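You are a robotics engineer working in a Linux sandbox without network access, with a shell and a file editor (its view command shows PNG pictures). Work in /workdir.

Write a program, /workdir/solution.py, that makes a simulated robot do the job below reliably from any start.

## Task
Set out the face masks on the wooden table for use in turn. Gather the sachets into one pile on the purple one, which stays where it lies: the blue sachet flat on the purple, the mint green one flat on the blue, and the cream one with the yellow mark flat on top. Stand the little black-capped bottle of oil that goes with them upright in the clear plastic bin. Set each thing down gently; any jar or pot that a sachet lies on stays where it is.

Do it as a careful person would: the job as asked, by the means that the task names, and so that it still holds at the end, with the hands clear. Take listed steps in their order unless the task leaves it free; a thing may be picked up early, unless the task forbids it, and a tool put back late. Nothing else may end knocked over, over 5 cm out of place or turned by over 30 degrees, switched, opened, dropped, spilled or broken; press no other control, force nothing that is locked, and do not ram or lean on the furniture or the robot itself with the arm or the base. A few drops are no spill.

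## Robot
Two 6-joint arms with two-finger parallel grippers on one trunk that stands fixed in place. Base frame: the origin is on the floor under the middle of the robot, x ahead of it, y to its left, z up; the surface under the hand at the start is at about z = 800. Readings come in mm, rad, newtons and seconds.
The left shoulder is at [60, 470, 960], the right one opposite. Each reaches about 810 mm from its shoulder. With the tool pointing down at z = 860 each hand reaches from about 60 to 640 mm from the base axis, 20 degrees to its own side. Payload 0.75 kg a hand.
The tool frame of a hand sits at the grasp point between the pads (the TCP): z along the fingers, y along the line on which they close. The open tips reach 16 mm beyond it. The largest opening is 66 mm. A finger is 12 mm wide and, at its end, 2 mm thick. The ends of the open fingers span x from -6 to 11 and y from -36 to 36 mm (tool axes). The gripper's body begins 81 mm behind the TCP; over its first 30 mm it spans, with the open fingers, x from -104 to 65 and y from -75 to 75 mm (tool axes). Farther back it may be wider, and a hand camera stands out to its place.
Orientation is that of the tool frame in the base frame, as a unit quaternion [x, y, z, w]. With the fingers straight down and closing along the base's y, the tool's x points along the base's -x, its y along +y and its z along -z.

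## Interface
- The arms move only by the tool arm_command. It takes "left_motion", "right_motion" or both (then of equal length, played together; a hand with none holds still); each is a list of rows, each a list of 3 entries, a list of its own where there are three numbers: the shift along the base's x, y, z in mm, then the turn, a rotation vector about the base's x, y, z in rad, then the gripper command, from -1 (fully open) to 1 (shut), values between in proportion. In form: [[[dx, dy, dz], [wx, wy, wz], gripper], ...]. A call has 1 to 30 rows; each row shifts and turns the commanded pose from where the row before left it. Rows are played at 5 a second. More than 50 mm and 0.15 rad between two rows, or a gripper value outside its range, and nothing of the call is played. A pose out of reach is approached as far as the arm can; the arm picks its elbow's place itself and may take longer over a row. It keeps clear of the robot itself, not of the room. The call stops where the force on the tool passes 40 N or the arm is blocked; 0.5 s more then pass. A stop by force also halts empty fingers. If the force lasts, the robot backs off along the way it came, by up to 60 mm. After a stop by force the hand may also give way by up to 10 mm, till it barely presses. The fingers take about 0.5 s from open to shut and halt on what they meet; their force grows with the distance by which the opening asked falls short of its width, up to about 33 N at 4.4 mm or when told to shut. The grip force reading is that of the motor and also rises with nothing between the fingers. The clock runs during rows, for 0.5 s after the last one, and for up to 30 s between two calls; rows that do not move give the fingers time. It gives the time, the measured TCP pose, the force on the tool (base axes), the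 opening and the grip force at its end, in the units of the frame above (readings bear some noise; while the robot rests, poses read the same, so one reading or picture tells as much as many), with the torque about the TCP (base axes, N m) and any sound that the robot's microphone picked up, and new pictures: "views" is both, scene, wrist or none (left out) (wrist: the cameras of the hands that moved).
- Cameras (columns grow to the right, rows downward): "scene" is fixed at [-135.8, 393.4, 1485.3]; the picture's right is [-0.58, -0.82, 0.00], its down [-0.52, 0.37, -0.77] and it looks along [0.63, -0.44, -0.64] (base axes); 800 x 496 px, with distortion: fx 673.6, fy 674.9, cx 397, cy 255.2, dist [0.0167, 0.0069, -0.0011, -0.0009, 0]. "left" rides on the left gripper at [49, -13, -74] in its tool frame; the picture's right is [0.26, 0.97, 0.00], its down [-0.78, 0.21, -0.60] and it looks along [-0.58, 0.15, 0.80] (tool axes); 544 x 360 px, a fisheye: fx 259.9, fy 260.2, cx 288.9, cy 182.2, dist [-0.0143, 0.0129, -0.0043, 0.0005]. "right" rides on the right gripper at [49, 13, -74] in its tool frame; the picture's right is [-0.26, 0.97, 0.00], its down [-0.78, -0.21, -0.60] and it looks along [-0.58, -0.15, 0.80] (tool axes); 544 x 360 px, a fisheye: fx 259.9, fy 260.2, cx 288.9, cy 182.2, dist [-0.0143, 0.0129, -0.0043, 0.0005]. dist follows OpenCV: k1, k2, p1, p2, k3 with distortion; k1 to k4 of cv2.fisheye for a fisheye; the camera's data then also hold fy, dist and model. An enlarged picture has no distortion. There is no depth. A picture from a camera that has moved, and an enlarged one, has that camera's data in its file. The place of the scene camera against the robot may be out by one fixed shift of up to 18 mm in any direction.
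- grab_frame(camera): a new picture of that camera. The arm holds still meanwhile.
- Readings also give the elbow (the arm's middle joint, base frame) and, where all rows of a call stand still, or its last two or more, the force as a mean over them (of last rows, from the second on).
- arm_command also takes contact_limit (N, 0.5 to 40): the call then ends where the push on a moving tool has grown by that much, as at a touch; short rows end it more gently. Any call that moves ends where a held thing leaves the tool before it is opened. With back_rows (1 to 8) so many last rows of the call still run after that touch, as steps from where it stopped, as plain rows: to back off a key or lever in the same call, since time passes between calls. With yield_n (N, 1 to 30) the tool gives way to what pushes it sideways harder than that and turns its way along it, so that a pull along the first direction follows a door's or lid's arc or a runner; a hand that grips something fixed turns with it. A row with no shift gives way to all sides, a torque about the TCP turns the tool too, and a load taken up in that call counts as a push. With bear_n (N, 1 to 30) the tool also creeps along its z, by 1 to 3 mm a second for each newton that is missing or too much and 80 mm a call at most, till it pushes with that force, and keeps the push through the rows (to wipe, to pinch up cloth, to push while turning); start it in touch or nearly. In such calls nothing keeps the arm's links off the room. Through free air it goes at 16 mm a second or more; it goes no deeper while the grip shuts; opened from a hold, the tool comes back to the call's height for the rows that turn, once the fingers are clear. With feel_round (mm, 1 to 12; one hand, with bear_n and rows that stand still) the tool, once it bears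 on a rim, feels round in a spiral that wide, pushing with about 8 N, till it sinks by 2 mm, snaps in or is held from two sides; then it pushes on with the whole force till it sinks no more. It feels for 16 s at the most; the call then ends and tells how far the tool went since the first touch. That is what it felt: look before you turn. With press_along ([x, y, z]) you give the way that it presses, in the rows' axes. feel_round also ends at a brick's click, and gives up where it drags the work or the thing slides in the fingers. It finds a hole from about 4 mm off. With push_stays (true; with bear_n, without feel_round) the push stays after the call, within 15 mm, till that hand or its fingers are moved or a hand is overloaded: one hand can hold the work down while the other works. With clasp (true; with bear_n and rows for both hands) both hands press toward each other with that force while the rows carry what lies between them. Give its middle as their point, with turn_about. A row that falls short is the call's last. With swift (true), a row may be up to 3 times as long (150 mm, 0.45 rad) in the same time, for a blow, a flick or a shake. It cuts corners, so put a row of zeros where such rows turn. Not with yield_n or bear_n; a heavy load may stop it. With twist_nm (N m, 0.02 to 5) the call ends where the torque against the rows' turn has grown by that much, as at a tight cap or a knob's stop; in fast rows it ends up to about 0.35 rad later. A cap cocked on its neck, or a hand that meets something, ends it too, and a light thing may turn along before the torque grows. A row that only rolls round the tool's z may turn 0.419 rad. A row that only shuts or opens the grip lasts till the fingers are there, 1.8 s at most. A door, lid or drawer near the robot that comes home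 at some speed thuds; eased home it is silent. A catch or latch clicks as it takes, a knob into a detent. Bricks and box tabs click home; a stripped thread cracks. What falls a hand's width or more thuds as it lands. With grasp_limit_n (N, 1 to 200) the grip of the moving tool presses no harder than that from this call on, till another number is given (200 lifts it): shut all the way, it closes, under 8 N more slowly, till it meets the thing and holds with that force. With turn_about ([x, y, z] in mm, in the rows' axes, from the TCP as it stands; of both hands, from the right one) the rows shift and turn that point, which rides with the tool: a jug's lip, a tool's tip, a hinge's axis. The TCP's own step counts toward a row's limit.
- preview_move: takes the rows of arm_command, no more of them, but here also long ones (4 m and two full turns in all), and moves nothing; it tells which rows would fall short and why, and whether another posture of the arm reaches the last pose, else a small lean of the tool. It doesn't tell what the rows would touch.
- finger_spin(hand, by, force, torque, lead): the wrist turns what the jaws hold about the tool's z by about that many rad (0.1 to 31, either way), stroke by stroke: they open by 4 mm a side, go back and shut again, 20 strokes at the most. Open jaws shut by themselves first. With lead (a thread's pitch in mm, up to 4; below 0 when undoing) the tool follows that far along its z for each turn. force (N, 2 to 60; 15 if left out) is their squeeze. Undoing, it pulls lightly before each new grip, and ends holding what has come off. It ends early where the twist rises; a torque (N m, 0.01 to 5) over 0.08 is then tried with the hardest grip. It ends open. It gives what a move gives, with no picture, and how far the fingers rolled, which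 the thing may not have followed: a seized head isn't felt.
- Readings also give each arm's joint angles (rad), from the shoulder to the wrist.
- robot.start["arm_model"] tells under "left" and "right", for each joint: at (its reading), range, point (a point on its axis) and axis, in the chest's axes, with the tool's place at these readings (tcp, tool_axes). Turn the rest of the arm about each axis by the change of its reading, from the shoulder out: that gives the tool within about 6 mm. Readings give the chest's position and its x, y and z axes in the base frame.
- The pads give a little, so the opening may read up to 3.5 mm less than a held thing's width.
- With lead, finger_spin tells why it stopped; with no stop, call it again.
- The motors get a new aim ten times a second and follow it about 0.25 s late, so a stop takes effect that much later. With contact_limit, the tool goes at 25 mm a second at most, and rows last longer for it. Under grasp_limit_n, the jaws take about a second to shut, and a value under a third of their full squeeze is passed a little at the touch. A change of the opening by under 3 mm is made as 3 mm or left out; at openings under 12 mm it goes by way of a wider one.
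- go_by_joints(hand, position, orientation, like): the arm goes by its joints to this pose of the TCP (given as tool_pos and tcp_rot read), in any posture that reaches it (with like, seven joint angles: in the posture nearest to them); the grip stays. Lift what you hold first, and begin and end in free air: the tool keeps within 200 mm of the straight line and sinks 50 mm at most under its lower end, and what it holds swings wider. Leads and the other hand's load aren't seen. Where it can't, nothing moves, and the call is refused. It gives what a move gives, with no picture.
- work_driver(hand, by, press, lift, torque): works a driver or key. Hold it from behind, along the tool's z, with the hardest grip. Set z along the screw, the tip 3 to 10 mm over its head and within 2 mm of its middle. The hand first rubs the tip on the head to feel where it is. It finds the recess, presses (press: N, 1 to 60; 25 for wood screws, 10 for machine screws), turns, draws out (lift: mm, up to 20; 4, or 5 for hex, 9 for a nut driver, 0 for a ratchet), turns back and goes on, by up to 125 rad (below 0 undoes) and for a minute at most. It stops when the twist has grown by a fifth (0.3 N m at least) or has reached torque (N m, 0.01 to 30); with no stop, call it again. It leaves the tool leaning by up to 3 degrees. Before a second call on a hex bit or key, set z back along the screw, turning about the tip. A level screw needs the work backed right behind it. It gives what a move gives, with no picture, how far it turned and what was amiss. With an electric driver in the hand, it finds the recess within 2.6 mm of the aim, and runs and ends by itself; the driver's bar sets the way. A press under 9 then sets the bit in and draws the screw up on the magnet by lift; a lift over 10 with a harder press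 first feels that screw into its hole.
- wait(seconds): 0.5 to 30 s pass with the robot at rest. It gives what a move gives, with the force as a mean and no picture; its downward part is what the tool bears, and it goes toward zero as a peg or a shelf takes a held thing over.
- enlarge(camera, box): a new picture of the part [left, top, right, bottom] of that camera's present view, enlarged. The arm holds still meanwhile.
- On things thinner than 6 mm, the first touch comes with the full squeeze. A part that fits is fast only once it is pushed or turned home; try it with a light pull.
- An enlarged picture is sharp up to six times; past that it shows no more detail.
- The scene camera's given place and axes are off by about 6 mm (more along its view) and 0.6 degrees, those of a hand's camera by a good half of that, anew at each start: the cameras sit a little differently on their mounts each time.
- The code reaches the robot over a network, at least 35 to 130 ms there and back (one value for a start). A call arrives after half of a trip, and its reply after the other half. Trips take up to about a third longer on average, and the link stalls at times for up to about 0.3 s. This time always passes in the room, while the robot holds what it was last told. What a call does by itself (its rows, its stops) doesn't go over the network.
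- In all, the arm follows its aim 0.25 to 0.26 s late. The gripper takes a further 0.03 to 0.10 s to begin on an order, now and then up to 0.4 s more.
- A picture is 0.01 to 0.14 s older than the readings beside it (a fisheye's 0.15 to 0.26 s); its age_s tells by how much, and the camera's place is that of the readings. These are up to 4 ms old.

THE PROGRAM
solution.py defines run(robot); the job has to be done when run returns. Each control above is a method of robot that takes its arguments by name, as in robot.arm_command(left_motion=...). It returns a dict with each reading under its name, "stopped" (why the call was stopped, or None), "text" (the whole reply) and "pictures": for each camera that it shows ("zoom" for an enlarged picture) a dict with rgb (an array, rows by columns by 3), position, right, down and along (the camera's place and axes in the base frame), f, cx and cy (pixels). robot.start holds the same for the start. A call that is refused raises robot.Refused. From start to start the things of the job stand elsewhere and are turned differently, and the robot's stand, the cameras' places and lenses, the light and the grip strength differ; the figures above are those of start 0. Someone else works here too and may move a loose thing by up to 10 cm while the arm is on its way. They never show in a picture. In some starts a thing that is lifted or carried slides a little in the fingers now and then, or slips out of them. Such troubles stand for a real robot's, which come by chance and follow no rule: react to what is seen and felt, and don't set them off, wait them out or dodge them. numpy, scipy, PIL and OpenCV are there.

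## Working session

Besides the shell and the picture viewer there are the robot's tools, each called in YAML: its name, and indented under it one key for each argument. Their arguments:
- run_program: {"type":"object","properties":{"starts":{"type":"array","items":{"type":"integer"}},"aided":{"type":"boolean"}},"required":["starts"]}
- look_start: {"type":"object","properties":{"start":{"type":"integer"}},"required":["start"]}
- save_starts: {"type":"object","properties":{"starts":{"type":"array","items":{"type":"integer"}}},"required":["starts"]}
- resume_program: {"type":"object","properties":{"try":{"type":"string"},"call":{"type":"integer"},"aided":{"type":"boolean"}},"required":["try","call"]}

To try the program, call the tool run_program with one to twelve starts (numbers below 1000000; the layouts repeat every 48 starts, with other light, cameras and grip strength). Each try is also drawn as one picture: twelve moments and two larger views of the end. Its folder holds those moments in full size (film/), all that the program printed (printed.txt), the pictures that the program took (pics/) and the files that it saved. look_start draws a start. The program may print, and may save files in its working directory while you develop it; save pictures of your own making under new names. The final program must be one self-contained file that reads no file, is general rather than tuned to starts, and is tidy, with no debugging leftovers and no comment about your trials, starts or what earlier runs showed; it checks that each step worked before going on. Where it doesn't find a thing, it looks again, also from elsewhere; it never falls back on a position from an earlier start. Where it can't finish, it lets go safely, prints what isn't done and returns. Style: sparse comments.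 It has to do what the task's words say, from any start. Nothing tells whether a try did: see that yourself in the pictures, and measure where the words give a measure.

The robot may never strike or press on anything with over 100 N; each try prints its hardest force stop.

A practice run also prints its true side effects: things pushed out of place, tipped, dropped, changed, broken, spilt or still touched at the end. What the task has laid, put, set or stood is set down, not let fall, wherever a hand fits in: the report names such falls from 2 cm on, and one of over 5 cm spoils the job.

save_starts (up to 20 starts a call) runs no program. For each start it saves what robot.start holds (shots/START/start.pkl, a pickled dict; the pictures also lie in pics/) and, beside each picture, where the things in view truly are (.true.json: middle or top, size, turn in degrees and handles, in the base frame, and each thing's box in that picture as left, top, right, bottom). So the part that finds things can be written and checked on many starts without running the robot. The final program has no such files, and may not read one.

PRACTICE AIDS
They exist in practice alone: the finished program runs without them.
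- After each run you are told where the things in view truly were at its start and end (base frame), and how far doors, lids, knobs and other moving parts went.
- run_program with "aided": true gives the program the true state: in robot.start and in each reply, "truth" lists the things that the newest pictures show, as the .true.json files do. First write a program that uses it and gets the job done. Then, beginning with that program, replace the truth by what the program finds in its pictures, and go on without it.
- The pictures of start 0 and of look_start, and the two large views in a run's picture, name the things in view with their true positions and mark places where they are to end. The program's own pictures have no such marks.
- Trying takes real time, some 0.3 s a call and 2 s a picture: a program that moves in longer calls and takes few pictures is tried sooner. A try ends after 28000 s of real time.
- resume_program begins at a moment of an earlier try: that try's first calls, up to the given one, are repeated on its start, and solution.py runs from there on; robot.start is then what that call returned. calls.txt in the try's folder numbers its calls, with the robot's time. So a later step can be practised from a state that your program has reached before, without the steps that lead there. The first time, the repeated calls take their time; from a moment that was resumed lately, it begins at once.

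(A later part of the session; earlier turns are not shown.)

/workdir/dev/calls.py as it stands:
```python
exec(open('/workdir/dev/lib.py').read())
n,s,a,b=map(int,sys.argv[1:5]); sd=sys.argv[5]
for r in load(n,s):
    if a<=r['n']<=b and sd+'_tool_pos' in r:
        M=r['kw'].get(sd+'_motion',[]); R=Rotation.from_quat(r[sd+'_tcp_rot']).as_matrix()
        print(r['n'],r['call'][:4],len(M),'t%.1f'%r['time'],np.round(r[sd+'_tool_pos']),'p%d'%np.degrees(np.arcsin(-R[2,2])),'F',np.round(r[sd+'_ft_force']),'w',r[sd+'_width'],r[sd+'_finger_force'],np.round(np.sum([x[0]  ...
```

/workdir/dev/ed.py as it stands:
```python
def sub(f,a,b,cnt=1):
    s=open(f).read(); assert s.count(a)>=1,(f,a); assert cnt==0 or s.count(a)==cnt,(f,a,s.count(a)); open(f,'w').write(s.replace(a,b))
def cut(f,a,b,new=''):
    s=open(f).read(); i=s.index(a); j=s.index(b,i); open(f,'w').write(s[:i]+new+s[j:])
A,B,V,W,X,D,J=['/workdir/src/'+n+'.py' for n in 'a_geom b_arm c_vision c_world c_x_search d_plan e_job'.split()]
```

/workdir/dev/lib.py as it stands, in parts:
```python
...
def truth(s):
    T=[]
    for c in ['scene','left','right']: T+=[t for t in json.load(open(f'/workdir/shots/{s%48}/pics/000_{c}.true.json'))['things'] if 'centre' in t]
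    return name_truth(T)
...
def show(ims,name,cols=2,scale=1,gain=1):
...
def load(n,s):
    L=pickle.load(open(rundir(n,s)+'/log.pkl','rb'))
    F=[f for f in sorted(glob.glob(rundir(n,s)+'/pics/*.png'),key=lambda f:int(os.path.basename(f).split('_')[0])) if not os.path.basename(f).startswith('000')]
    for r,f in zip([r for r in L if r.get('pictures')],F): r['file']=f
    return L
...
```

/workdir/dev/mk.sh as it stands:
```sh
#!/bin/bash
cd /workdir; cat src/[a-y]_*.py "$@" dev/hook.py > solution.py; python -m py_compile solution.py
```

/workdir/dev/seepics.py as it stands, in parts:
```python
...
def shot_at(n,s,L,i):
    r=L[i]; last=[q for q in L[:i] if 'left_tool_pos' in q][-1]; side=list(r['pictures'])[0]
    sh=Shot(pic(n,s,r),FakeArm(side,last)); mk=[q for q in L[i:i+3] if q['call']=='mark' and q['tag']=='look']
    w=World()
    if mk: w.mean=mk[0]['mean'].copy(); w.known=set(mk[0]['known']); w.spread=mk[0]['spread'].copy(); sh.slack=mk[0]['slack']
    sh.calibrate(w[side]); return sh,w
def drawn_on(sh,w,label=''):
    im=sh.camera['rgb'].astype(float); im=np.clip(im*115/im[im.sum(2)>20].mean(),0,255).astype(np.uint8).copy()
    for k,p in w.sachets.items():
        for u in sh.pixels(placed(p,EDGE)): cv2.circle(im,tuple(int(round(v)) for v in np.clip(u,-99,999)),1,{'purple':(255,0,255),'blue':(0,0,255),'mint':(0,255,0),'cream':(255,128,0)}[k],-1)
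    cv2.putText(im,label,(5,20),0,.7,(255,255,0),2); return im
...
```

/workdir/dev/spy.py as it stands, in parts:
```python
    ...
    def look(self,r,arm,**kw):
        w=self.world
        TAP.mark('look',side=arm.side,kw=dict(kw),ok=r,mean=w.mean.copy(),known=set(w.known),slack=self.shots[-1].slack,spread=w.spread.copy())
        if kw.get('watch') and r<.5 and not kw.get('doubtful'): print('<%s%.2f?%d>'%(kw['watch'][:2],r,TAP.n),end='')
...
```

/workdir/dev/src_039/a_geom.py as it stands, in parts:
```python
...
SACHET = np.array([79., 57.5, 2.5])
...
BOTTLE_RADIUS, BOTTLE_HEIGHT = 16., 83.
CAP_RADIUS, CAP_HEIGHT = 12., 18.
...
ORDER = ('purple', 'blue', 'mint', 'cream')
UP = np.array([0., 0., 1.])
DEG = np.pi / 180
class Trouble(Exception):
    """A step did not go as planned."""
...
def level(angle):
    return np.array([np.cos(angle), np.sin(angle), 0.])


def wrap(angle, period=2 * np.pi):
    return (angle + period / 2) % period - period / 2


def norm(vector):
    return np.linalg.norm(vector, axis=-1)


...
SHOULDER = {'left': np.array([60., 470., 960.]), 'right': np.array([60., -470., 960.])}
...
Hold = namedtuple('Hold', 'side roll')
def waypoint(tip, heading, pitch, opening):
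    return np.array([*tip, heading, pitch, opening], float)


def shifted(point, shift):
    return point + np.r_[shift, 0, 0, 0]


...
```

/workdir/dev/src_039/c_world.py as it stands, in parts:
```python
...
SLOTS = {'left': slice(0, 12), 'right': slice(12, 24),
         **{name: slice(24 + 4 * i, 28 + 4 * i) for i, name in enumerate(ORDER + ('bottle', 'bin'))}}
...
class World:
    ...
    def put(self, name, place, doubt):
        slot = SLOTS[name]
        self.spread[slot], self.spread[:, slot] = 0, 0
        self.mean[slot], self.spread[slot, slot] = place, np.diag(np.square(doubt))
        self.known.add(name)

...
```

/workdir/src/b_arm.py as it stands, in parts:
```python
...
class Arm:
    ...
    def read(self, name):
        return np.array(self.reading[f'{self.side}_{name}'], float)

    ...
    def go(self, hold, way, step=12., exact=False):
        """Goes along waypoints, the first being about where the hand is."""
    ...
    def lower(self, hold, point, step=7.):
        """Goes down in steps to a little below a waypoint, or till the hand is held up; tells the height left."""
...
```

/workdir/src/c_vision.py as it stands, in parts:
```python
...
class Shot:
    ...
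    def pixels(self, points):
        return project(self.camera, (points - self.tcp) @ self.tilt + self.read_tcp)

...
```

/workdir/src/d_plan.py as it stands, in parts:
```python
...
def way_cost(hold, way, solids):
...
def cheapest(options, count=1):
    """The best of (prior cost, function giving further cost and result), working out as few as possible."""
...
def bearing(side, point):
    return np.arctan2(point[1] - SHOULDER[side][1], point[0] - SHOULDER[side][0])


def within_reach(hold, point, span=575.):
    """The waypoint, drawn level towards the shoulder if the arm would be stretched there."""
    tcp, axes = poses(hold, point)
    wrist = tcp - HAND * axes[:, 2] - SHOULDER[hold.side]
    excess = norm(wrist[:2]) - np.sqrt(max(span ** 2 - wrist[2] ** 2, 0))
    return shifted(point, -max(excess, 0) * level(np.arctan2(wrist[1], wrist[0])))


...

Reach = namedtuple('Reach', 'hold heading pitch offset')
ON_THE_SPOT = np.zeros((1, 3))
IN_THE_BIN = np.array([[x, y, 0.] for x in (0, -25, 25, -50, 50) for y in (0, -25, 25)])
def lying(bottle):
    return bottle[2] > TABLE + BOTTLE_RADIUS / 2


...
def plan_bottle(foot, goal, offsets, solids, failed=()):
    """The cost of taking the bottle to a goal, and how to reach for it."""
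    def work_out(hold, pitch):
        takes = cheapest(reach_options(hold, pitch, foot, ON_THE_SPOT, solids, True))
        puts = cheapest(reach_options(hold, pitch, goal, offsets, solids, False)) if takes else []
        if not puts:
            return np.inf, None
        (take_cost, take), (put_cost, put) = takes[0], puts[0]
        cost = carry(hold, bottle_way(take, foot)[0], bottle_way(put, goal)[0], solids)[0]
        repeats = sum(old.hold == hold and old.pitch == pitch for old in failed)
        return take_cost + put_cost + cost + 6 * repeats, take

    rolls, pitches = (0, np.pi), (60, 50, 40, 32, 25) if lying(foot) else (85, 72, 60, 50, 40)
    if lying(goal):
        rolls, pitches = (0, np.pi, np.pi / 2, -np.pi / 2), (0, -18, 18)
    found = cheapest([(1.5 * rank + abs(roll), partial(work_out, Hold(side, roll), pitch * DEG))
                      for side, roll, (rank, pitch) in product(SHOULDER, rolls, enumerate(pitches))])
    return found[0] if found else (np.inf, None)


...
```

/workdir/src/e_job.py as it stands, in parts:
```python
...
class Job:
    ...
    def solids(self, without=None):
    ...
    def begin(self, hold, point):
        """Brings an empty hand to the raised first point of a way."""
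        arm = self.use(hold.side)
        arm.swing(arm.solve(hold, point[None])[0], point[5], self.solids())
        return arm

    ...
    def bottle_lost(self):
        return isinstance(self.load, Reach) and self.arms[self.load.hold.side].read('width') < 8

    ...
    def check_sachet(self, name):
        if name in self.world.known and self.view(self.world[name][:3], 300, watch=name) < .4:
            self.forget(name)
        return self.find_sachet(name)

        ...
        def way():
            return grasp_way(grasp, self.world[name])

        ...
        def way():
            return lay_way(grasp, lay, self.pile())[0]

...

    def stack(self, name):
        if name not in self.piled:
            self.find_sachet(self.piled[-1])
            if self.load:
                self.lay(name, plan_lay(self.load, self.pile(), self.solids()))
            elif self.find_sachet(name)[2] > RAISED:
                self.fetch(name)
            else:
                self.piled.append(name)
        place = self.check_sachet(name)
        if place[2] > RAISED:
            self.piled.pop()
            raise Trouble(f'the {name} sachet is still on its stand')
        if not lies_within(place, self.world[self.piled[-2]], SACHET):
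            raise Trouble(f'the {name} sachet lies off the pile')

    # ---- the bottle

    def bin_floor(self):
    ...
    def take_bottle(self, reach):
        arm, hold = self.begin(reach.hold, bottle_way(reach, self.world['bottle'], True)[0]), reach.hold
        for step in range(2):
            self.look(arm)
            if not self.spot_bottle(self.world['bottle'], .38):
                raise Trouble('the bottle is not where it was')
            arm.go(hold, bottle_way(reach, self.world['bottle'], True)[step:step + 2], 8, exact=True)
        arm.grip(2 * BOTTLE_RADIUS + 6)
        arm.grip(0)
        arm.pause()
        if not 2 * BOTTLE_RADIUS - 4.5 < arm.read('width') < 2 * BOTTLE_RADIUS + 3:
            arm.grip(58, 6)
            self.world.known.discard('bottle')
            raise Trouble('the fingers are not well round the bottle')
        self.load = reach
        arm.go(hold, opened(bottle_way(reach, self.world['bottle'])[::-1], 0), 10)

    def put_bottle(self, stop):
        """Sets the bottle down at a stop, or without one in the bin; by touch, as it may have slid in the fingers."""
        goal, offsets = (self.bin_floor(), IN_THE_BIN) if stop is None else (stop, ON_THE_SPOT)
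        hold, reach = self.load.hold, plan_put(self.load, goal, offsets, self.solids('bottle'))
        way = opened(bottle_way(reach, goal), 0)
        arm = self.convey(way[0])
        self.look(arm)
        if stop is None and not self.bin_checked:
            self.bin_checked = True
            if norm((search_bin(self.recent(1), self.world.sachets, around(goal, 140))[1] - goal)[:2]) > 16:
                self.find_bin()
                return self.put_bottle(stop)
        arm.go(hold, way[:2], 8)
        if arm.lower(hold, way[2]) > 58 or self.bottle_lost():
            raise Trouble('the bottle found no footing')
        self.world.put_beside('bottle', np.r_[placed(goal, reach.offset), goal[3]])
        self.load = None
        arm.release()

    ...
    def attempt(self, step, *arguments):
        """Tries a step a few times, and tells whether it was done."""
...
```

```bash
cd /workdir; export OMP_NUM_THREADS=1 OPENBLAS_NUM_THREADS=1; python dev/calls.py 44 47 183 200 left | cut -c1-110; cat > /tmp/v.py <<'E'
exec(open('/workdir/dev/seepics.py').read().split("if __name__")[0])
L=load(44,47); ims=[]
I=[i for i,r in enumerate(L) if r.get('file') and r['n']>180]; print([L[i]['n'] for i in I])
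for i in I:
    if L[i]['n'] in (202,203,204,205,226,229,232,235,253):
        sh,w=shot_at(44,47,L,i); im=drawn_on(sh,w,str(L[i]['n'])); T=[t for t in L[i]['truth'] if t['name']=='oil dropper bottle']
        if T: print(L[i]['n'],T[0]['centre'],T[0]['tilt'],w['bin'],w['purple'],w['cream']); cv2.circle(im,tuple(sh.pixels(np.array(T[0]['centre'])+34*UP).astype(int)),3,(255,0,0),-1)
        ims.append(im)
show(ims,'a',3,.85)
E
python /tmp/v.py
```

```text
183 wait 0 t344.2 [428. -84. 993.] p33 F [0. 1. 4.] w 30.2 32.1  
185 arm_ 4 t347.2 [474. -31. 990.] p34 F [-26.  18.  -4.] w 30.2 32.5 [48. 55.  1.] 
186 wait 0 t348.2 [474. -31. 991.] p34 F [-21.  15.  -3.] w 30.2 32.2  
188 arm_ 4 t349.9 [462.  20. 987.] p34 F [ 24. -16.  -1.] w 30.2 32.1 [-14.  54.  16.] 
189 wait 0 t351.0 [461.  21. 987.] p34 F [ 24. -16.  -1.] w 30.2 32.1  
191 arm_ 9 t353.6 [ 397. -111.  987.] p34 F [-20.  22.  -2.] w 30.2 32.4 [ -64. -137.  -19.] 
192 wait 0 t354.7 [ 397. -112.  988.] p34 F [-19.  23.  -4.] w 30.2 32.0  
194 arm_ 3 t357.7 [427. -86. 994.] p33 F [ 22. -24.  -0.] w 30.1 31.1 [27. 30. 31.] 
195 wait 0 t358.8 [427. -86. 994.] p33 F [ 20. -21.  -2.] w 30.1 31.6  
197 arm_ 9 t361.4 [428. -87. 924.] p33 F [ 4. -5.  5.] w 30.1 31.0 [   5.   -4. -101.] 
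198 arm_ 3 t362.6 [429. -87. 915.] p33 F [ 5. -3.  5.] w 30.1 31.5 [-0.  0. -9.] 
199 arm_ 3 t363.8 [428. -87. 908.] p33 F [ 4. -4.  5.] w 30.1 32.0 [-0.  0. -7.] 
200 arm_ 3 t365.0 [428. -87. 899.] p33 F [-1.  3.  4.] w 30.1 31.8 [-0.  0. -7.] 
[184, 187, 190, 193, 196, 213, 216, 219, 222, 225, 229, 232, 236, 244, 247, 250, 253]
229 [436.0, -70.0, 844.0] 29 [ 448.98 -112.88  837.5     2.9 ] [509.42 196.7  802.94   0.47] [505.48 206.57 816.33  -5.93]
232 [436.0, -70.0, 844.0] 29 [ 448.23 -114.09  837.5     2.9 ] [508.68 195.49 802.94   0.46] [504.67 205.41 816.43  -5.93]
253 [444.0, -69.0, 844.0] 28 [ 449.95 -110.06  837.5     2.9 ] [508.63 195.39 802.97   0.46] [504.62 205.27 816.35  -5.93]
```

View /workdir/view/a.png

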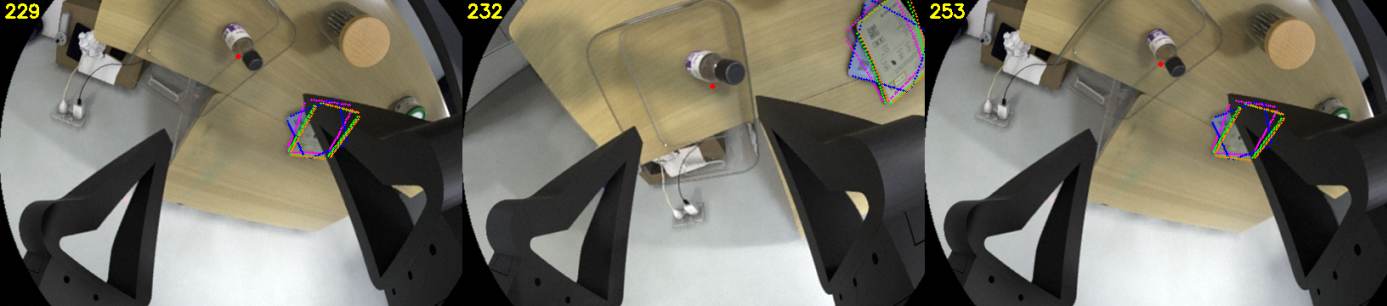

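```bash
cd /workdir; export OMP_NUM_THREADS=1 OPENBLAS_NUM_THREADS=1; cat > /tmp/e.py <<'E'
exec(open('dev/ed.py').read())
sub(J,'''        if not 2 * BOTTLE_RADIUS - 4.5 < arm.read('width') < 2 * BOTTLE_RADIUS + 3:''','''        if not -4.5 < arm.read('width') - 2 * BOTTLE_RADIUS < .5:''')
sub(J,'''        if arm.lower(hold, way[2]) > 58 or self.bottle_lost():
''','''        early = arm.lower(hold, way[2])
        if early > (24 if arm.read('width') > 2 * CAP_RADIUS + 3 else 58) or self.bottle_lost():
''')
sub(D,'''    rolls, pitches = (0, np.pi), (60, 50, 40, 32, 25) if lying(foot) else (85, 72, 60, 50, 40)
    if lying(goal):
        rolls, pitches = (0, np.pi, np.pi / 2, -np.pi / 2), (0, -18, 18)
''','''    rolls, pitches = (0, np.pi), (85, 72, 60, 50, 40)
    if lying(goal):
        rolls, pitches = (0, np.pi, np.pi / 2, -np.pi / 2), (0, -18, 18)
    elif lying(foot):
        pitches = (60, 50, 40) if offsets is IN_THE_BIN else (60, 50, 40, 32, 25)
''')
E
python /tmp/e.py; cat > /tmp/t.py <<'E'
exec(open('/workdir/dev/lib.py').read())
import re
n=0; big=[]
for d in sorted(glob.glob('runs/0*_start*')):
    k,s=map(int,re.findall(r'\d+',d))
    if k<15 or k>40 or not os.path.exists(d+'/log.pkl'): continue
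    try: L=pickle.load(open(d+'/log.pkl','rb'))
    except Exception: continue
    for r in L:
        hit=[sd for sd in SHOULDER if r['call']=='wait' and 27<r.get(sd+'_width',0)<33 and r.get(sd+'_finger_force',0)>20]
        if hit:
            e=norm(np.array(r[hit[0]+'_tool_pos'][:2])-truth(s)['bottle'][:2]); n+=1; big.append((round(e),k,s)); break
print(n,sorted(big)[-8:])
E
python /tmp/t.py; grep -il "someone\|moved" runs/*/calls.txt runs/*/printed.txt | head
```

```text
75 [(13, 23, 25), (13, 36, 192), (13, 40, 313), (14, 24, 117), (14, 33, 144), (15, 24, 113), (16, 35, 209), (265, 24, 123)]
runs/022_start10/printed.txt
runs/022_start43/printed.txt
```

```bash
cd /workdir; cat runs/024_start123/printed.txt | tail -5; grep -i moved runs/022_start10/printed.txt runs/022_start43/printed.txt | cut -c1-200
```

```text
bl lu f102 p20 >-16 p47/48 s45 (14 4 t-3) 
mi lu f90 p20 >-16 p38/40 s0 (8 4 t-1) 
cr lu f90 p20 >-16 p38/40 s0 (-6 10 t8) 
bottle r p72 w30.4 w30.4 dz25 Setback: the right arm stopped: out of reach
@152 Done: the sachets are piled and the bottle stands in the bin.
runs/022_start10/printed.txt:bottle l p60 w30.2 w30.2 dz37 Setback: it found no way there; nothing moved
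runs/022_start43/printed.txt:@126 Setback: it found no way there; nothing moved
```

```bash
cd /workdir; export OMP_NUM_THREADS=1 OPENBLAS_NUM_THREADS=1; grep -oh "dz-\?[0-9]*" runs/02[2-9]*/printed.txt runs/03*/printed.txt runs/040*/printed.txt | sort | uniq -c | sort -k2.3n | awk '{printf "%s:%s ",$2,$1}'; echo; grep -H "dz[1-9][0-9]" runs/02*/printed.txt runs/03*/printed.txt | cut -c1-130; python dev/calls.py 24 123 134 153 right | cut -c1-120
```

```text
dz10:1 dz16:1 dz24:1 dz37:1 dz4:1 dz5:1 dz59:1 dz6:1 dz14:2 dz25:2 dz1:3 dz3:4 dz2:5 dz-0:6 dz-2:6 dz-3:9 dz-4:10 dz0:11 dz-1:12 
runs/022_start10/printed.txt:bottle l p60 w30.2 w30.2 dz37 Setback: it found no way there; nothing moved
runs/022_start29/printed.txt:bottle r p60 w30.0 w30.0 dz25 Done: the sachets are piled and the bottle stands in the bin.
runs/022_start43/printed.txt:bottle r p60 w30.2 w30.2 dz59 Setback: the bottle found no footing
runs/024_start123/printed.txt:bottle r p72 w30.4 w30.4 dz25 Setback: the right arm stopped: out of reach
runs/033_start148/printed.txt:bottle r p60 w30.0 w30.4 dz24 Done: the sachets are piled and the bottle stands in the bin.
runs/033_start150/printed.txt:bottle r p50 w30.7 w30.2 dz16 Done: the sachets are piled and the bottle stands in the bin.
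runs/033_start190/printed.txt:bottle r p60 w30.7 w30.7 dz14 Done: the sachets are piled and the bottle stands in the bin.
runs/035_start202/printed.txt:bottle l p60 w30.1 w29.7 dz10 
runs/035_start207/printed.txt:bottle r p85 w31.0 w30.6 dz14 Done: the sachets are piled and the bottle stands in the bin.
134 arm_ 4 t257.4 [403.  57. 828.] p72 F [-5. -8.  4.] w 30.9 19.6 [0. 0. 0.] 
135 wait 0 t264.4 [403.  58. 827.] p72 F [-4. -6.  4.] w 30.9 19.8  
136 arm_ 18 t298.7 [382.  26. 988.] p72 F [16. 22.  2.] w 30.4 20.5 [-23. -38. 179.] 
137 arm_ 15 t302.9 [ 526. -180.  993.] p72 F [-16.  -8.  -6.] w 30.4 20.8 [ 147. -202.  -12.] 
138 wait 0 t304.2 [ 526. -180.  994.] p72 F [-13. -10.  -7.] w 30.4 20.2  
140 arm_ 9 t310.4 [ 525. -180.  920.] p72 F [3. 1. 6.] w 30.4 21.0 [ -3.   1. -81.] 
141 arm_ 3 t311.9 [ 525. -180.  910.] p72 F [3. 2. 5.] w 30.4 20.7 [-0.  0. -9.] 
142 arm_ 3 t313.4 [ 525. -178.  903.] p72 F [2. 1. 4.] w 30.4 20.3 [-0.  0. -7.] 
143 arm_ 3 t314.9 [ 524. -177.  897.] p72 F [1. 1. 4.] w 30.4 20.9 [-0.  0. -7.] 
144 arm_ 3 t316.4 [ 525. -179.  890.] p72 F [2. 2. 6.] w 30.4 21.0 [ 2. -3. -7.] 
145 arm_ 3 t317.9 [ 525. -178.  883.] p72 F [2. 2. 5.] w 30.4 20.8 [-0.  0. -7.] 
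146 arm_ 3 t319.4 [ 525. -180.  875.] p72 F [2. 2. 6.] w 30.4 21.0 [ 0. -0. -7.] 
147 arm_ 3 t320.9 [ 525. -180.  868.] p72 F [-0. -2.  3.] w 30.4 21.1 [-1.  2. -7.] 
148 arm_ 3 t322.3 [ 525. -180.  863.] p72 F [3. 1. 6.] w 30.4 20.9 [-0.  0. -7.] 
149 arm_ 3 t323.8 [ 525. -180.  857.] p72 F [-2. -2.  8.] w 30.4 20.6 [-0.  0. -7.] 
150 arm_ 3 t325.3 [ 527. -178.  857.] p71 F [ 3.  2. 13.] w 30.4 20.6 [-0.  1. -7.] 
151 arm_ 3 t326.7 [ 529. -176.  856.] p70 F [ 7.  4. 18.] w 30.4 20.9 [ 0. -0. -7.] 
152 arm_ 1 t329.7 [ 529. -176.  857.] p70 F [2. 1. 1.] w 32.5 0.0 [0. 0. 0.] 
153 arm_ 4 t331.4 [ 529. -176.  857.] p70 F [2. 2. 0.] w 32.5 0.0 [0. 0. 0.] 
```

```bash
cd /workdir; export OMP_NUM_THREADS=1 OPENBLAS_NUM_THREADS=1; cat > /tmp/e.py <<'E'
exec(open('dev/ed.py').read())
sub(J,'''        early = arm.lower(hold, way[2])
        if early > (24 if arm.read('width') > 2 * CAP_RADIUS + 3 else 58) or self.bottle_lost():
''','''        if arm.lower(hold, way[2]) > 58 or self.bottle_lost():
''')
E
python /tmp/e.py; python - <<'E'
import cv2
im=cv2.imread('/workdir/runs/040_start320/film.png'); print(im.shape); H=im.shape[0]
cv2.imwrite('/workdir/view/a.png',im[int(H*.58):])
E
```

```text
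(1000, 1280, 3)
```

View /workdir/view/a.png

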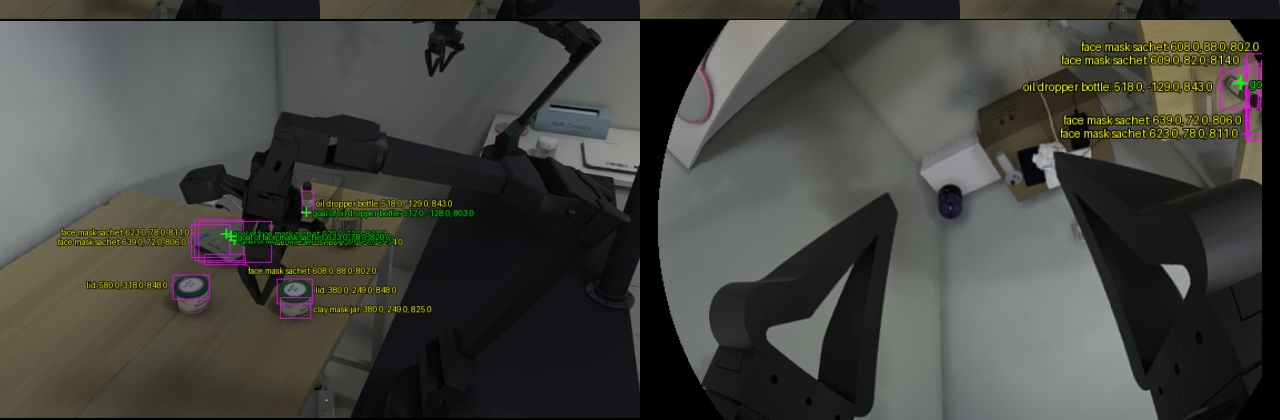

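```bash
cd /workdir; export OMP_NUM_THREADS=1 OPENBLAS_NUM_THREADS=1; cat > dev/offs.py <<'E'
exec(open('/workdir/dev/lib.py').read())
import re
R=[]
for d in sorted(glob.glob('runs/0*_start*')):
    k,s=map(int,re.findall(r'\d+',d))
    if k<int(sys.argv[1]) or not os.path.exists(d+'/log.pkl'): continue
    try: L=pickle.load(open(d+'/log.pkl','rb'))
    except Exception: continue
    M=[r for r in L if r['call']=='mark' and r['tag']=='look']
    if not M or not all(M[-1]['mean'][SLOTS[n]][2]<830 for n in ORDER): continue
    P=np.array([M[-1]['mean'][SLOTS[n]] for n in ORDER]); R.append([k,s,*norm(np.diff(P[:,:2],axis=0)),norm(P[1:,:2]-P[0,:2]).max(),*np.abs(wrap(np.diff(P[:,3]),np.pi))/DEG])
R=np.array(R); print(len(R)); print(np.percentile(R[:,2:],[50,80,90,95,100],axis=0).round()); print(R[R[:,2:5].max(1)>float(sys.argv[2])].round().astype(int))
E
python dev/offs.py 33 18
```

```text
67
[[10.  7.  5. 12. 35. 42.  6.]
 [23. 13.  9. 24. 61. 72. 20.]
 [28. 17. 12. 30. 65. 77. 31.]
 [35. 18. 14. 35. 86. 81. 46.]
 [39. 19. 16. 39. 90. 87. 67.]]
[[ 33 144  25  11  14  25  40  49  25]
 [ 33 148  33  13  10  33  30  53   9]
 [ 33 150  22  13   3  22  44  32  17]
 [ 33 165  31  17  14  31  87  68  22]
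 [ 33 173  23  10   9  23  55  65  13]
 [ 33 190  39   4  11  39  16   8   8]
 [ 35 195  37  16   9  37   6  10  11]
 [ 35 199  20   9   5  20  42  65  48]
 [ 35 200  27  15   7  27  21   9   5]
 [ 35 202  28  18   9  28  53  58   1]
 [ 35 203   8  18   7  10  51  43   7]
 [ 35 206  28  11  11  28  34  57   3]
 [ 35 208  26  12  10  26  64   2   4]
 [ 35 209  27  19   6  27  53  55   0]
 [ 36 192  36  10  14  36  89  80  25]
 [ 36 211  13  19   1  14  47  66   2]
 [ 36 226  19  11   8  19   9  13  10]
 [ 36 240  28  16   4  35  41  40   0]
 [ 36 288  21  16  14  26  44  43   7]
 [ 40 320  36  17  16  36  45  16   1]]
```

```bash
cd /workdir; cat runs/03[3-6]*/printed.txt runs/04[0-4]*/printed.txt | grep -o "^\(bl\|mi\|cr\) .* o[0-9]*" | awk '{print $1,$NF}' | sort | uniq -c; grep -H "^bl" runs/033_start{148,165,190}/printed.txt runs/035_start{195,202,206}/printed.txt runs/036_start192/printed.txt | cut -c6-; python - <<'E'
import pickle
for d in ('040_start320','035_start195','036_start192','033_start190'):
    L=pickle.load(open(f'/workdir/runs/{d}/log.pkl','rb')); print(d,[r['n'] for r in L if r['call']=='mark' and r['tag']=='laid'])
E
```

```text
     13 bl o12
      3 bl o13
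      8 bl o20
      1 bl o32
      1 cr o12
      2 mi o12
      2 mi o20
033_start148/printed.txt:bl lu f102 p20 w1.6/1 w2.0/1 >-2 p47/48 s0 o20 (27 -19 t6) 
033_start165/printed.txt:bl lu f102 p20 w1.4/1 w1.4/0 >-7 p57/58 s0 (26 -13 t-13) 
033_start190/printed.txt:bl lu f102 p20 w1.6/1 w1.9/1 >-1 p57/58 s0 o20 (33 -19 t-3) 
035_start195/printed.txt:bl lu f102 p20 w2.0/1 w1.9/2 >+4 p57/58 s0 o12 ~56 (24 7 t21) 
035_start202/printed.txt:bl lu f102 p20 w2.1/3 w1.8/0 >-8 p57/58 s0 (27 -5 t7) 
035_start206/printed.txt:bl lu f102 p20 w1.9/1 w2.2/0 >-6 p57/58 s0 (27 3 t12) 
036_start192/printed.txt:bl lu f102 p20 w1.3/2 w2.1/0 >+6 p67/68 s0 o32 (5 -2 t10) 
040_start320 [56, 91, 130]
035_start195 [67, 106, 141]
036_start192 [60, 97, 131]
033_start190 [53, 88, 124]
```

```bash
cd /workdir; export OMP_NUM_THREADS=1 OPENBLAS_NUM_THREADS=1; cat > /tmp/e.py <<'E'
exec(open('dev/ed.py').read())
sub(D,'''Reach = namedtuple(''','''Nudge = namedtuple('Nudge', 'hold heading pitch back')
PRESS = 6.


def nudge_way(nudge, place, goal):
    """Waypoints that set the fingertips on a laid sachet (0 to 2), slide it to a goal and leave it."""
    height = SACHET[2] + 6 * np.cos(nudge.pitch) - PRESS
    on = waypoint(place[:3] - nudge.back * level(nudge.heading) + height * UP, nudge.heading, nudge.pitch, 14)
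    off = shifted(on, (goal - place)[:3] * [1, 1, 0])
    return np.array([within_reach(nudge.hold, shifted(on, 150 * UP)), shifted(on, 40 * UP), on,
                     off, shifted(off, 40 * UP), within_reach(nudge.hold, shifted(off, 150 * UP))])


def plan_nudge(place, goal, solids):
    def work_out(nudge):
        return way_cost(nudge.hold, nudge_way(nudge, place, goal), solids), nudge

    found = cheapest([(abs(aside) / 20 + (80 - pitch) / 10 + back / 15,
                       partial(work_out, Nudge(Hold(side, 0), bearing(side, place) + aside * DEG, pitch * DEG, back)))
                      for side, aside, pitch, back in product(SHOULDER, range(-60, 61, 20), (80, 65, 52, 40), (0, 30))])
    return found[0][1] if found and found[0][0] < 16 else None


Reach = namedtuple(''')
sub(J,'''    def stack(self, name):''','''    def centre(self, name):
        """Slides the first sachet, which may glide on when let go, back over the middle of the purple one."""
        def way():
            return nudge_way(nudge, self.world[name], self.world['purple'])

        for _ in range(2):
            place, goal = self.world[name], self.world['purple']
            nudge = norm((place - goal)[:2]) > 14 and plan_nudge(place, goal, self.solids())
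            if not nudge:
                return
            arm = self.begin(nudge.hold, way()[0])
            self.look(arm)
            arm.go(nudge.hold, way()[:2], exact=True)
            arm.go(nudge.hold, way()[1:4], 4)
            arm.go(nudge.hold, way()[3:], 10)
            self.world.put(name, np.r_[goal[:2], place[2:]], [12, 12, 1, .15])
            self.check_sachet(name)

    def stack(self, name):''')
sub(J,'''            raise Trouble(f'the {name} sachet lies off the pile')
''','''            raise Trouble(f'the {name} sachet lies off the pile')
        if len(self.piled) == 2:
            self.centre(name)
''')
E
python /tmp/e.py; cat > dev/spy_nudge.py <<'E'


_c=Job.centre
def _centre(self,name):
    def tr():
        T=sorted({tuple(t['centre'])+(t['yaw'],) for t in TAP.truth or [] if t['name']=='face mask sachet' and 'centre' in t and t['centre'][2]<830},key=lambda c:c[2]); return T
    print('\nbefore',(self.world[name]-self.world['purple'])[:2].round(),tr(),'#%d'%TAP.n,end=' ')
    _c(self,name)
    print('\nafter',(self.world[name]-self.world['purple'])[:2].round(),tr(),'#%d'%TAP.n,end=' ')
Job.centre=_centre
_pn=plan_nudge
def plan_nudge(*a):
    r=_pn(*a); print('N',r and (r.hold.side[0],round(r.heading/DEG),round(r.pitch/DEG),r.back),end=' '); return r
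E
cat > dev/only_blue.py <<'E'


Job.do=lambda self: [self.attempt(self.survey),self.attempt(self.stack,'blue')][:0]
E
dev/mk.sh dev/spy.py dev/spy_nudge.py dev/only_blue.py
```

```text
(no output)
```

run_program:
  starts: [148,165,190,192,202]
  aided: true

```text
start 148: the program ran to its end; ended at 108 s after 55 calls; force stops 0; side effects: none; picture: runs/045_start148/film.png
truly, at the start (base frame, mm): oil dropper bottle middle [450.0, 66.0, 840.0], turned -90.0 degrees; clear organiser bin top [564.0, -148.0, 803.0], turned -175.0 degrees; face mask sachet middle [420.0, -74.0, 897.0], turned -90.0 degrees; face mask sachet middle [615.0, 119.0, 802.0], turned 141.0 degrees; face mask sachet middle [630.0, 276.0, 855.0], turned -90.0 degrees; face mask sachet middle [430.0, 206.0, 855.0], turned -90.0 degrees; cotton bud pot middle [420.0, -74.0, 847.0], turned -90.0 degrees; lid middle [450.0, 66.0, 874.0], turned -90.0 degrees; clear organiser bin middle [564.0, -148.0, 837.0], turned -175.0 degrees; clay mask jar middle [430.0, 206.0, 825.0], turned -90.0 degrees; face cream jar middle [630.0, 276.0, 825.0], turned -90.0 degrees
truly, at the end (base frame, mm): oil dropper bottle middle [450.0, 66.0, 840.0], turned -90.0 degrees; clear organiser bin top [564.0, -148.0, 803.0], turned -175.0 degrees; face mask sachet middle [633.0, 100.0, 807.0]; face mask sachet middle [615.0, 119.0, 802.0], turned 141.0 degrees; face mask sachet middle [630.0, 276.0, 855.0], turned -90.0 degrees; face mask sachet middle [430.0, 206.0, 855.0], turned -90.0 degrees; lid middle [450.0, 66.0, 874.0], turned -90.0 degrees; clay mask jar middle [430.0, 206.0, 825.0], turned -90.0 degrees; face cream jar middle [630.0, 276.0, 825.0], turned -90.0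 degrees; cotton bud pot middle [420.0, -76.0, 847.0], turned -89.0 degrees; clear organiser bin middle [564.0, -148.0, 837.0], turned -175.0 degrees
truly, parts that move: dial turns from 0 (shut) to 355 (open) degrees: 0 at the start, 0 to 0 on the way, 0 at the end
views 5
bl lu f102 p20 w2.0/2 w1.6/1 >-2 p47/48 s0 o20 (6 -4 t6)  = Job(robot).do()
  File "solution.py", line 1618, in <lambda>
    Job.do=lambda self: [self.attempt(self.survey),self.attempt(self.stack,'blue')][:0]
                                                   ~~~~~~~~~~~~^^^^^^^^^^^^^^^^^^^
  File "solution.py", line 1535, in attempt
    step(*arguments)
    ~~~~^^^^^^^^^^^^
  File "solution.py", line 1428, in stack
    self.centre(name)
    ~~~~~~~~~~~^^^^^^
  File "solution.py", line 1609, in _centre
    print('\nbefore',(self.world[name]-self.world['purple'])[:2].round(),tr(),'#%d'%TAP.n,end=' ')
                                                                         ~~^^
  File "solution.py", line 1608, in tr
    T=sorted({tuple(t['centre'])+(t['yaw'],) for t in TAP.truth or [] if t['name']=='face mask sachet' and 'centre' in t and t['centre'][2]<830},key=lambda c:c[2]); return T
                                  ~^^^^^^^
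KeyError: 'yaw'

M223

start 165: the program ran to its end; ended at 106 s after 55 calls; force stops 0; side effects: none; picture: runs/045_start165/film.png
truly, at the start (base frame, mm): oil dropper bottle middle [400.0, 69.0, 840.0], turned -90.0 degrees; clear organiser bin top [527.0, -109.0, 803.0], turned 2.0 degrees; face mask sachet middle [370.0, -71.0, 897.0], turned -90.0 degrees; face mask sachet middle [536.0, 114.0, 802.0], turned 62.0 degrees; face mask sachet middle [580.0, 279.0, 855.0], turned -90.0 degrees; face mask sachet middle [380.0, 209.0, 855.0], turned -90.0 degrees; cotton bud pot middle [370.0, -71.0, 847.0], turned -90.0 degrees; lid middle [400.0, 69.0, 874.0], turned -90.0 degrees; clay mask jar middle [380.0, 209.0, 825.0], turned -90.0 degrees; clear organiser bin middle [527.0, -109.0, 837.0], turned 2.0 degrees; face cream jar middle [580.0, 279.0, 825.0], turned -90.0 degrees
truly, at the end (base frame, mm): oil dropper bottle middle [400.0, 69.0, 840.0], turned -90.0 degrees; clear organiser bin top [527.0, -109.0, 803.0], turned 2.0 degrees; face mask sachet middle [541.0, 107.0, 807.0]; face mask sachet middle [536.0, 114.0, 802.0], turned 62.0 degrees; face mask sachet middle [580.0, 279.0, 855.0], turned -90.0 degrees; face mask sachet middle [380.0, 209.0, 855.0], turned -90.0 degrees; lid middle [400.0, 69.0, 874.0], turned -90.0 degrees; clay mask jar middle [380.0, 209.0, 825.0], turned -90.0 degrees; face cream jar middle [580.0, 279.0, 825.0], turned -90.0 degrees; cotton bud pot middle [370.0, -70.0, 847.0], turned -90.0 degrees; clear organiser bin middle [527.0, -109.0, 837.0], turned 2.0 degrees
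views 5
bl ru f90 p20 w1.7/0 w2.0/1 >+41 p38/39 s20 o12 (-9 0 t0)  = Job(robot).do()
  File "solution.py", line 1618, in <lambda>
    Job.do=lambda self: [self.attempt(self.survey),self.attempt(self.stack,'blue')][:0]
                                                   ~~~~~~~~~~~~^^^^^^^^^^^^^^^^^^^
  File "solution.py", line 1535, in attempt
    step(*arguments)
    ~~~~^^^^^^^^^^^^
  File "solution.py", line 1428, in stack
    self.centre(name)
    ~~~~~~~~~~~^^^^^^
  File "solution.py", line 1609, in _centre
    print('\nbefore',(self.world[name]-self.world['purple'])[:2].round(),tr(),'#%d'%TAP.n,end=' ')
                                                                         ~~^^
  File "solution.py", line 1608, in tr
    T=sorted({tuple(t['centre'])+(t['yaw'],) for t in TAP.truth or [] if t['name']=='face mask sachet' and 'centre' in t and t['centre'][2]<830},key=lambda c:c[2]); return T
                                  ~^^^^^^^
KeyError: 'yaw'

M222

start 190: the program ran to its end; ended at 109 s after 59 calls; force stops 0; side effects: none; picture: runs/045_start190/film.png
truly, at the start (base frame, mm): oil dropper bottle middle [400.0, 101.0, 840.0], turned -90.0 degrees; clear organiser bin top [501.0, -153.0, 803.0], turned 3.0 degrees; face mask sachet middle [370.0, -39.0, 897.0], turned -90.0 degrees; face mask sachet middle [578.0, 159.0, 802.0], turned -180.0 degrees; face mask sachet middle [580.0, 311.0, 855.0], turned -90.0 degrees; face mask sachet middle [380.0, 241.0, 855.0], turned -90.0 degrees; cotton bud pot middle [370.0, -39.0, 847.0], turned -90.0 degrees; lid middle [400.0, 101.0, 874.0], turned -90.0 degrees; clear organiser bin middle [501.0, -153.0, 837.0], turned 3.0 degrees; clay mask jar middle [380.0, 241.0, 825.0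], turned -90.0 degrees; face cream jar middle [580.0, 311.0, 825.0], turned -90.0 degrees
truly, at the end (base frame, mm): oil dropper bottle middle [400.0, 101.0, 840.0], turned -90.0 degrees; clear organiser bin top [501.0, -153.0, 803.0], turned 3.0 degrees; face mask sachet middle [602.0, 141.0, 806.0]; face mask sachet middle [578.0, 159.0, 802.0], turned -180.0 degrees; face mask sachet middle [580.0, 311.0, 855.0], turned -90.0 degrees; face mask sachet middle [380.0, 241.0, 855.0], turned -90.0 degrees; lid middle [400.0, 101.0, 874.0], turned -90.0 degrees; cotton bud pot middle [370.0, -40.0, 847.0], turned -90.0 degrees; clear organiser bin middle [501.0, -153.0, 837.0], turned 3.0 degrees; dial middle [-50.0, -720.0, 868.0], turned to 0.0 degrees (shut 0.0, open 355.0)
truly, parts that move: dial turns from 0 (shut) to 355 (open) degrees: 0 at the start, 0 to 0 on the way, 0 at the end
views 5
bl lu f102 p20 w1.9/1 w1.8/2 >-1 p57/58 s0 o20 (10 -3 t7)  = Job(robot).do()
  File "solution.py", line 1618, in <lambda>
    Job.do=lambda self: [self.attempt(self.survey),self.attempt(self.stack,'blue')][:0]
                                                   ~~~~~~~~~~~~^^^^^^^^^^^^^^^^^^^
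  File "solution.py", line 1535, in attempt
    step(*arguments)
    ~~~~^^^^^^^^^^^^
  File "solution.py", line 1428, in stack
    self.centre(name)
    ~~~~~~~~~~~^^^^^^
  File "solution.py", line 1609, in _centre
    print('\nbefore',(self.world[name]-self.world['purple'])[:2].round(),tr(),'#%d'%TAP.n,end=' ')
                                                                         ~~^^
  File "solution.py", line 1608, in tr
    T=sorted({tuple(t['centre'])+(t['yaw'],) for t in TAP.truth or [] if t['name']=='face mask sachet' and 'centre' in t and t['centre'][2]<830},key=lambda c:c[2]); return T
                                  ~^^^^^^^
KeyError: 'yaw'

M223

start 192: the program ran to its end; ended at 95 s after 50 calls; force stops 0; side effects: none; picture: runs/045_start192/film.png
truly, at the start (base frame, mm): oil dropper bottle middle [400.0, 64.0, 840.0], turned -90.0 degrees; clear organiser bin top [521.0, -115.0, 803.0], turned -176.0 degrees; face mask sachet middle [370.0, -76.0, 897.0], turned -90.0 degrees; face mask sachet middle [520.0, 162.0, 802.0], turned 95.0 degrees; face mask sachet middle [580.0, 274.0, 855.0], turned -90.0 degrees; face mask sachet middle [380.0, 204.0, 855.0], turned -90.0 degrees; cotton bud pot middle [370.0, -76.0, 847.0], turned -90.0 degrees; lid middle [400.0, 64.0, 874.0], turned -90.0 degrees; clear organiser bin middle [521.0, -115.0, 837.0], turned -176.0 degrees; clay mask jar middle [380.0, 204.0, 825.0], turned -90.0 degrees; face cream jar middle [580.0, 274.0, 825.0], turned -90.0 degrees
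truly, at the end (base frame, mm): oil dropper bottle middle [400.0, 64.0, 840.0], turned -90.0 degrees; clear organiser bin top [521.0, -115.0, 803.0], turned -176.0 degrees; face mask sachet middle [544.0, 158.0, 807.0]; face mask sachet middle [520.0, 162.0, 802.0], turned 95.0 degrees; face mask sachet middle [580.0, 274.0, 855.0], turned -90.0 degrees; face mask sachet middle [379.0, 208.0, 855.0], turned -96.0 degrees; lid middle [400.0, 64.0, 874.0], turned -90.0 degrees; clay mask jar middle [380.0, 204.0, 825.0], turned -90.0 degrees; face cream jar middle [580.0, 274.0, 825.0], turned -90.0 degrees; cotton bud pot middle [370.0, -76.0, 847.0], turned -90.0 degrees; clear organiser bin middle [521.0, -115.0, 837.0], turned -176.0 degrees; dial middle [-50.0, -720.0, 868.0], turned to 0.0 degrees (shut 0.0, open 355.0)
truly, parts that move: dial turns from 0 (shut) to 355 (open) degrees: 0 at the start, 0 to 0 on the way, 0 at the end
views 5
bl ld f0 p20 w1.7/1 Tnan >+46 p67/68 s45 o20 (6 -1 t2)  = Job(robot).do()
  File "solution.py", line 1618, in <lambda>
    Job.do=lambda self: [self.attempt(self.survey),self.attempt(self.stack,'blue')][:0]
                                                   ~~~~~~~~~~~~^^^^^^^^^^^^^^^^^^^
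  File "solution.py", line 1535, in attempt
    step(*arguments)
    ~~~~^^^^^^^^^^^^
  File "solution.py", line 1428, in stack
    self.centre(name)
    ~~~~~~~~~~~^^^^^^
  File "solution.py", line 1609, in _centre
    print('\nbefore',(self.world[name]-self.world['purple'])[:2].round(),tr(),'#%d'%TAP.n,end=' ')
                                                                         ~~^^
  File "solution.py", line 1608, in tr
    T=sorted({tuple(t['centre'])+(t['yaw'],) for t in TAP.truth or [] if t['name']=='face mask sachet' and 'centre' in t and t['centre'][2]<830},key=lambda c:c[2]); return T
                                  ~^^^^^^^
KeyError: 'yaw'

M223

start 202: the program ran to its end; ended at 108 s after 56 calls; force stops 0; side effects: none; picture: runs/045_start202/film.png
truly, at the start (base frame, mm): oil dropper bottle middle [450.0, 149.0, 840.0], turned -90.0 degrees; clear organiser bin top [581.0, -108.0, 803.0], turned -8.0 degrees; face mask sachet middle [420.0, 9.0, 897.0], turned -90.0 degrees; face mask sachet middle [610.0, 174.0, 802.0], turned -140.0 degrees; face mask sachet middle [630.0, 359.0, 855.0], turned -90.0 degrees; face mask sachet middle [430.0, 289.0, 855.0], turned -90.0 degrees; cotton bud pot middle [420.0, 9.0, 847.0], turned -90.0 degrees; lid middle [450.0, 149.0, 874.0], turned -90.0 degrees; clay mask jar middle [430.0, 289.0, 825.0], turned -90.0 degrees; clear organiser bin middle [581.0, -108.0, 837.0], turned -8.0 degrees; face cream jar middle [630.0, 359.0, 825.0], turned -90.0 degrees
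truly, at the end (base frame, mm): oil dropper bottle middle [450.0, 149.0, 840.0], turned -90.0 degrees; clear organiser bin top [581.0, -108.0, 803.0], turned -8.0 degrees; face mask sachet middle [631.0, 168.0, 807.0]; face mask sachet middle [610.0, 174.0, 802.0], turned -140.0 degrees; face mask sachet middle [630.0, 359.0, 855.0], turned -90.0 degrees; face mask sachet middle [430.0, 289.0, 855.0], turned -90.0 degrees; lid middle [450.0, 149.0, 874.0], turned -90.0 degrees; clay mask jar middle [430.0, 289.0, 825.0], turned -90.0 degrees; face cream jar middle [630.0, 359.0, 825.0], turned -90.0 degrees; cotton bud pot middle [420.0, 5.0, 847.0], turned -89.0 degrees; clear organiser bin middle [581.0, -108.0, 837.0], turned -8.0 degrees; dial middle [0.0, -720.0, 868.0], turned to 0.0 degrees (shut 0.0, open 355.0); kitchen timer middle [0.0, -720.0, 837.0], turned -170.0 degrees
truly, parts that move: dial turns from 0 (shut) to 355 (open) degrees: 0 at the start, 0 to 0 on the way, 0 at the end
views 5
bl lu f102 p20 w2.1/2 w1.8/1 >-8 p57/58 s0 o12 (10 -5 t6)  = Job(robot).do()
  File "solution.py", line 1618, in <lambda>
    Job.do=lambda self: [self.attempt(self.survey),self.attempt(self.stack,'blue')][:0]
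                                                   ~~~~~~~~~~~~^^^^^^^^^^^^^^^^^^^
  File "solution.py", line 1535, in attempt
    step(*arguments)
    ~~~~^^^^^^^^^^^^
  File "solution.py", line 1428, in stack
    self.centre(name)
    ~~~~~~~~~~~^^^^^^
  File "solution.py", line 1609, in _centre
    print('\nbefore',(self.world[name]-self.world['purple'])[:2].round(),tr(),'#%d'%TAP.n,end=' ')
                                                                         ~~^^
  File "solution.py", line 1608, in tr
    T=sorted({tuple(t['centre'])+(t['yaw'],) for t in TAP.truth or [] if t['name']=='face mask sachet' and 'centre' in t and t['centre'][2]<830},key=lambda c:c[2]); return T
                                  ~^^^^^^^
KeyError: 'yaw'

M223
```

```bash
cd /workdir; sed -i "s/tuple(t\['centre'\])+(t\['yaw'\],)/tuple(map(int,t['centre']))/" dev/spy_nudge.py; sed -i 's/\[-900:\]/[-400:]/' dev/hook.py; dev/mk.sh dev/spy.py dev/spy_nudge.py dev/only_blue.py
```

```text
(no output)
```

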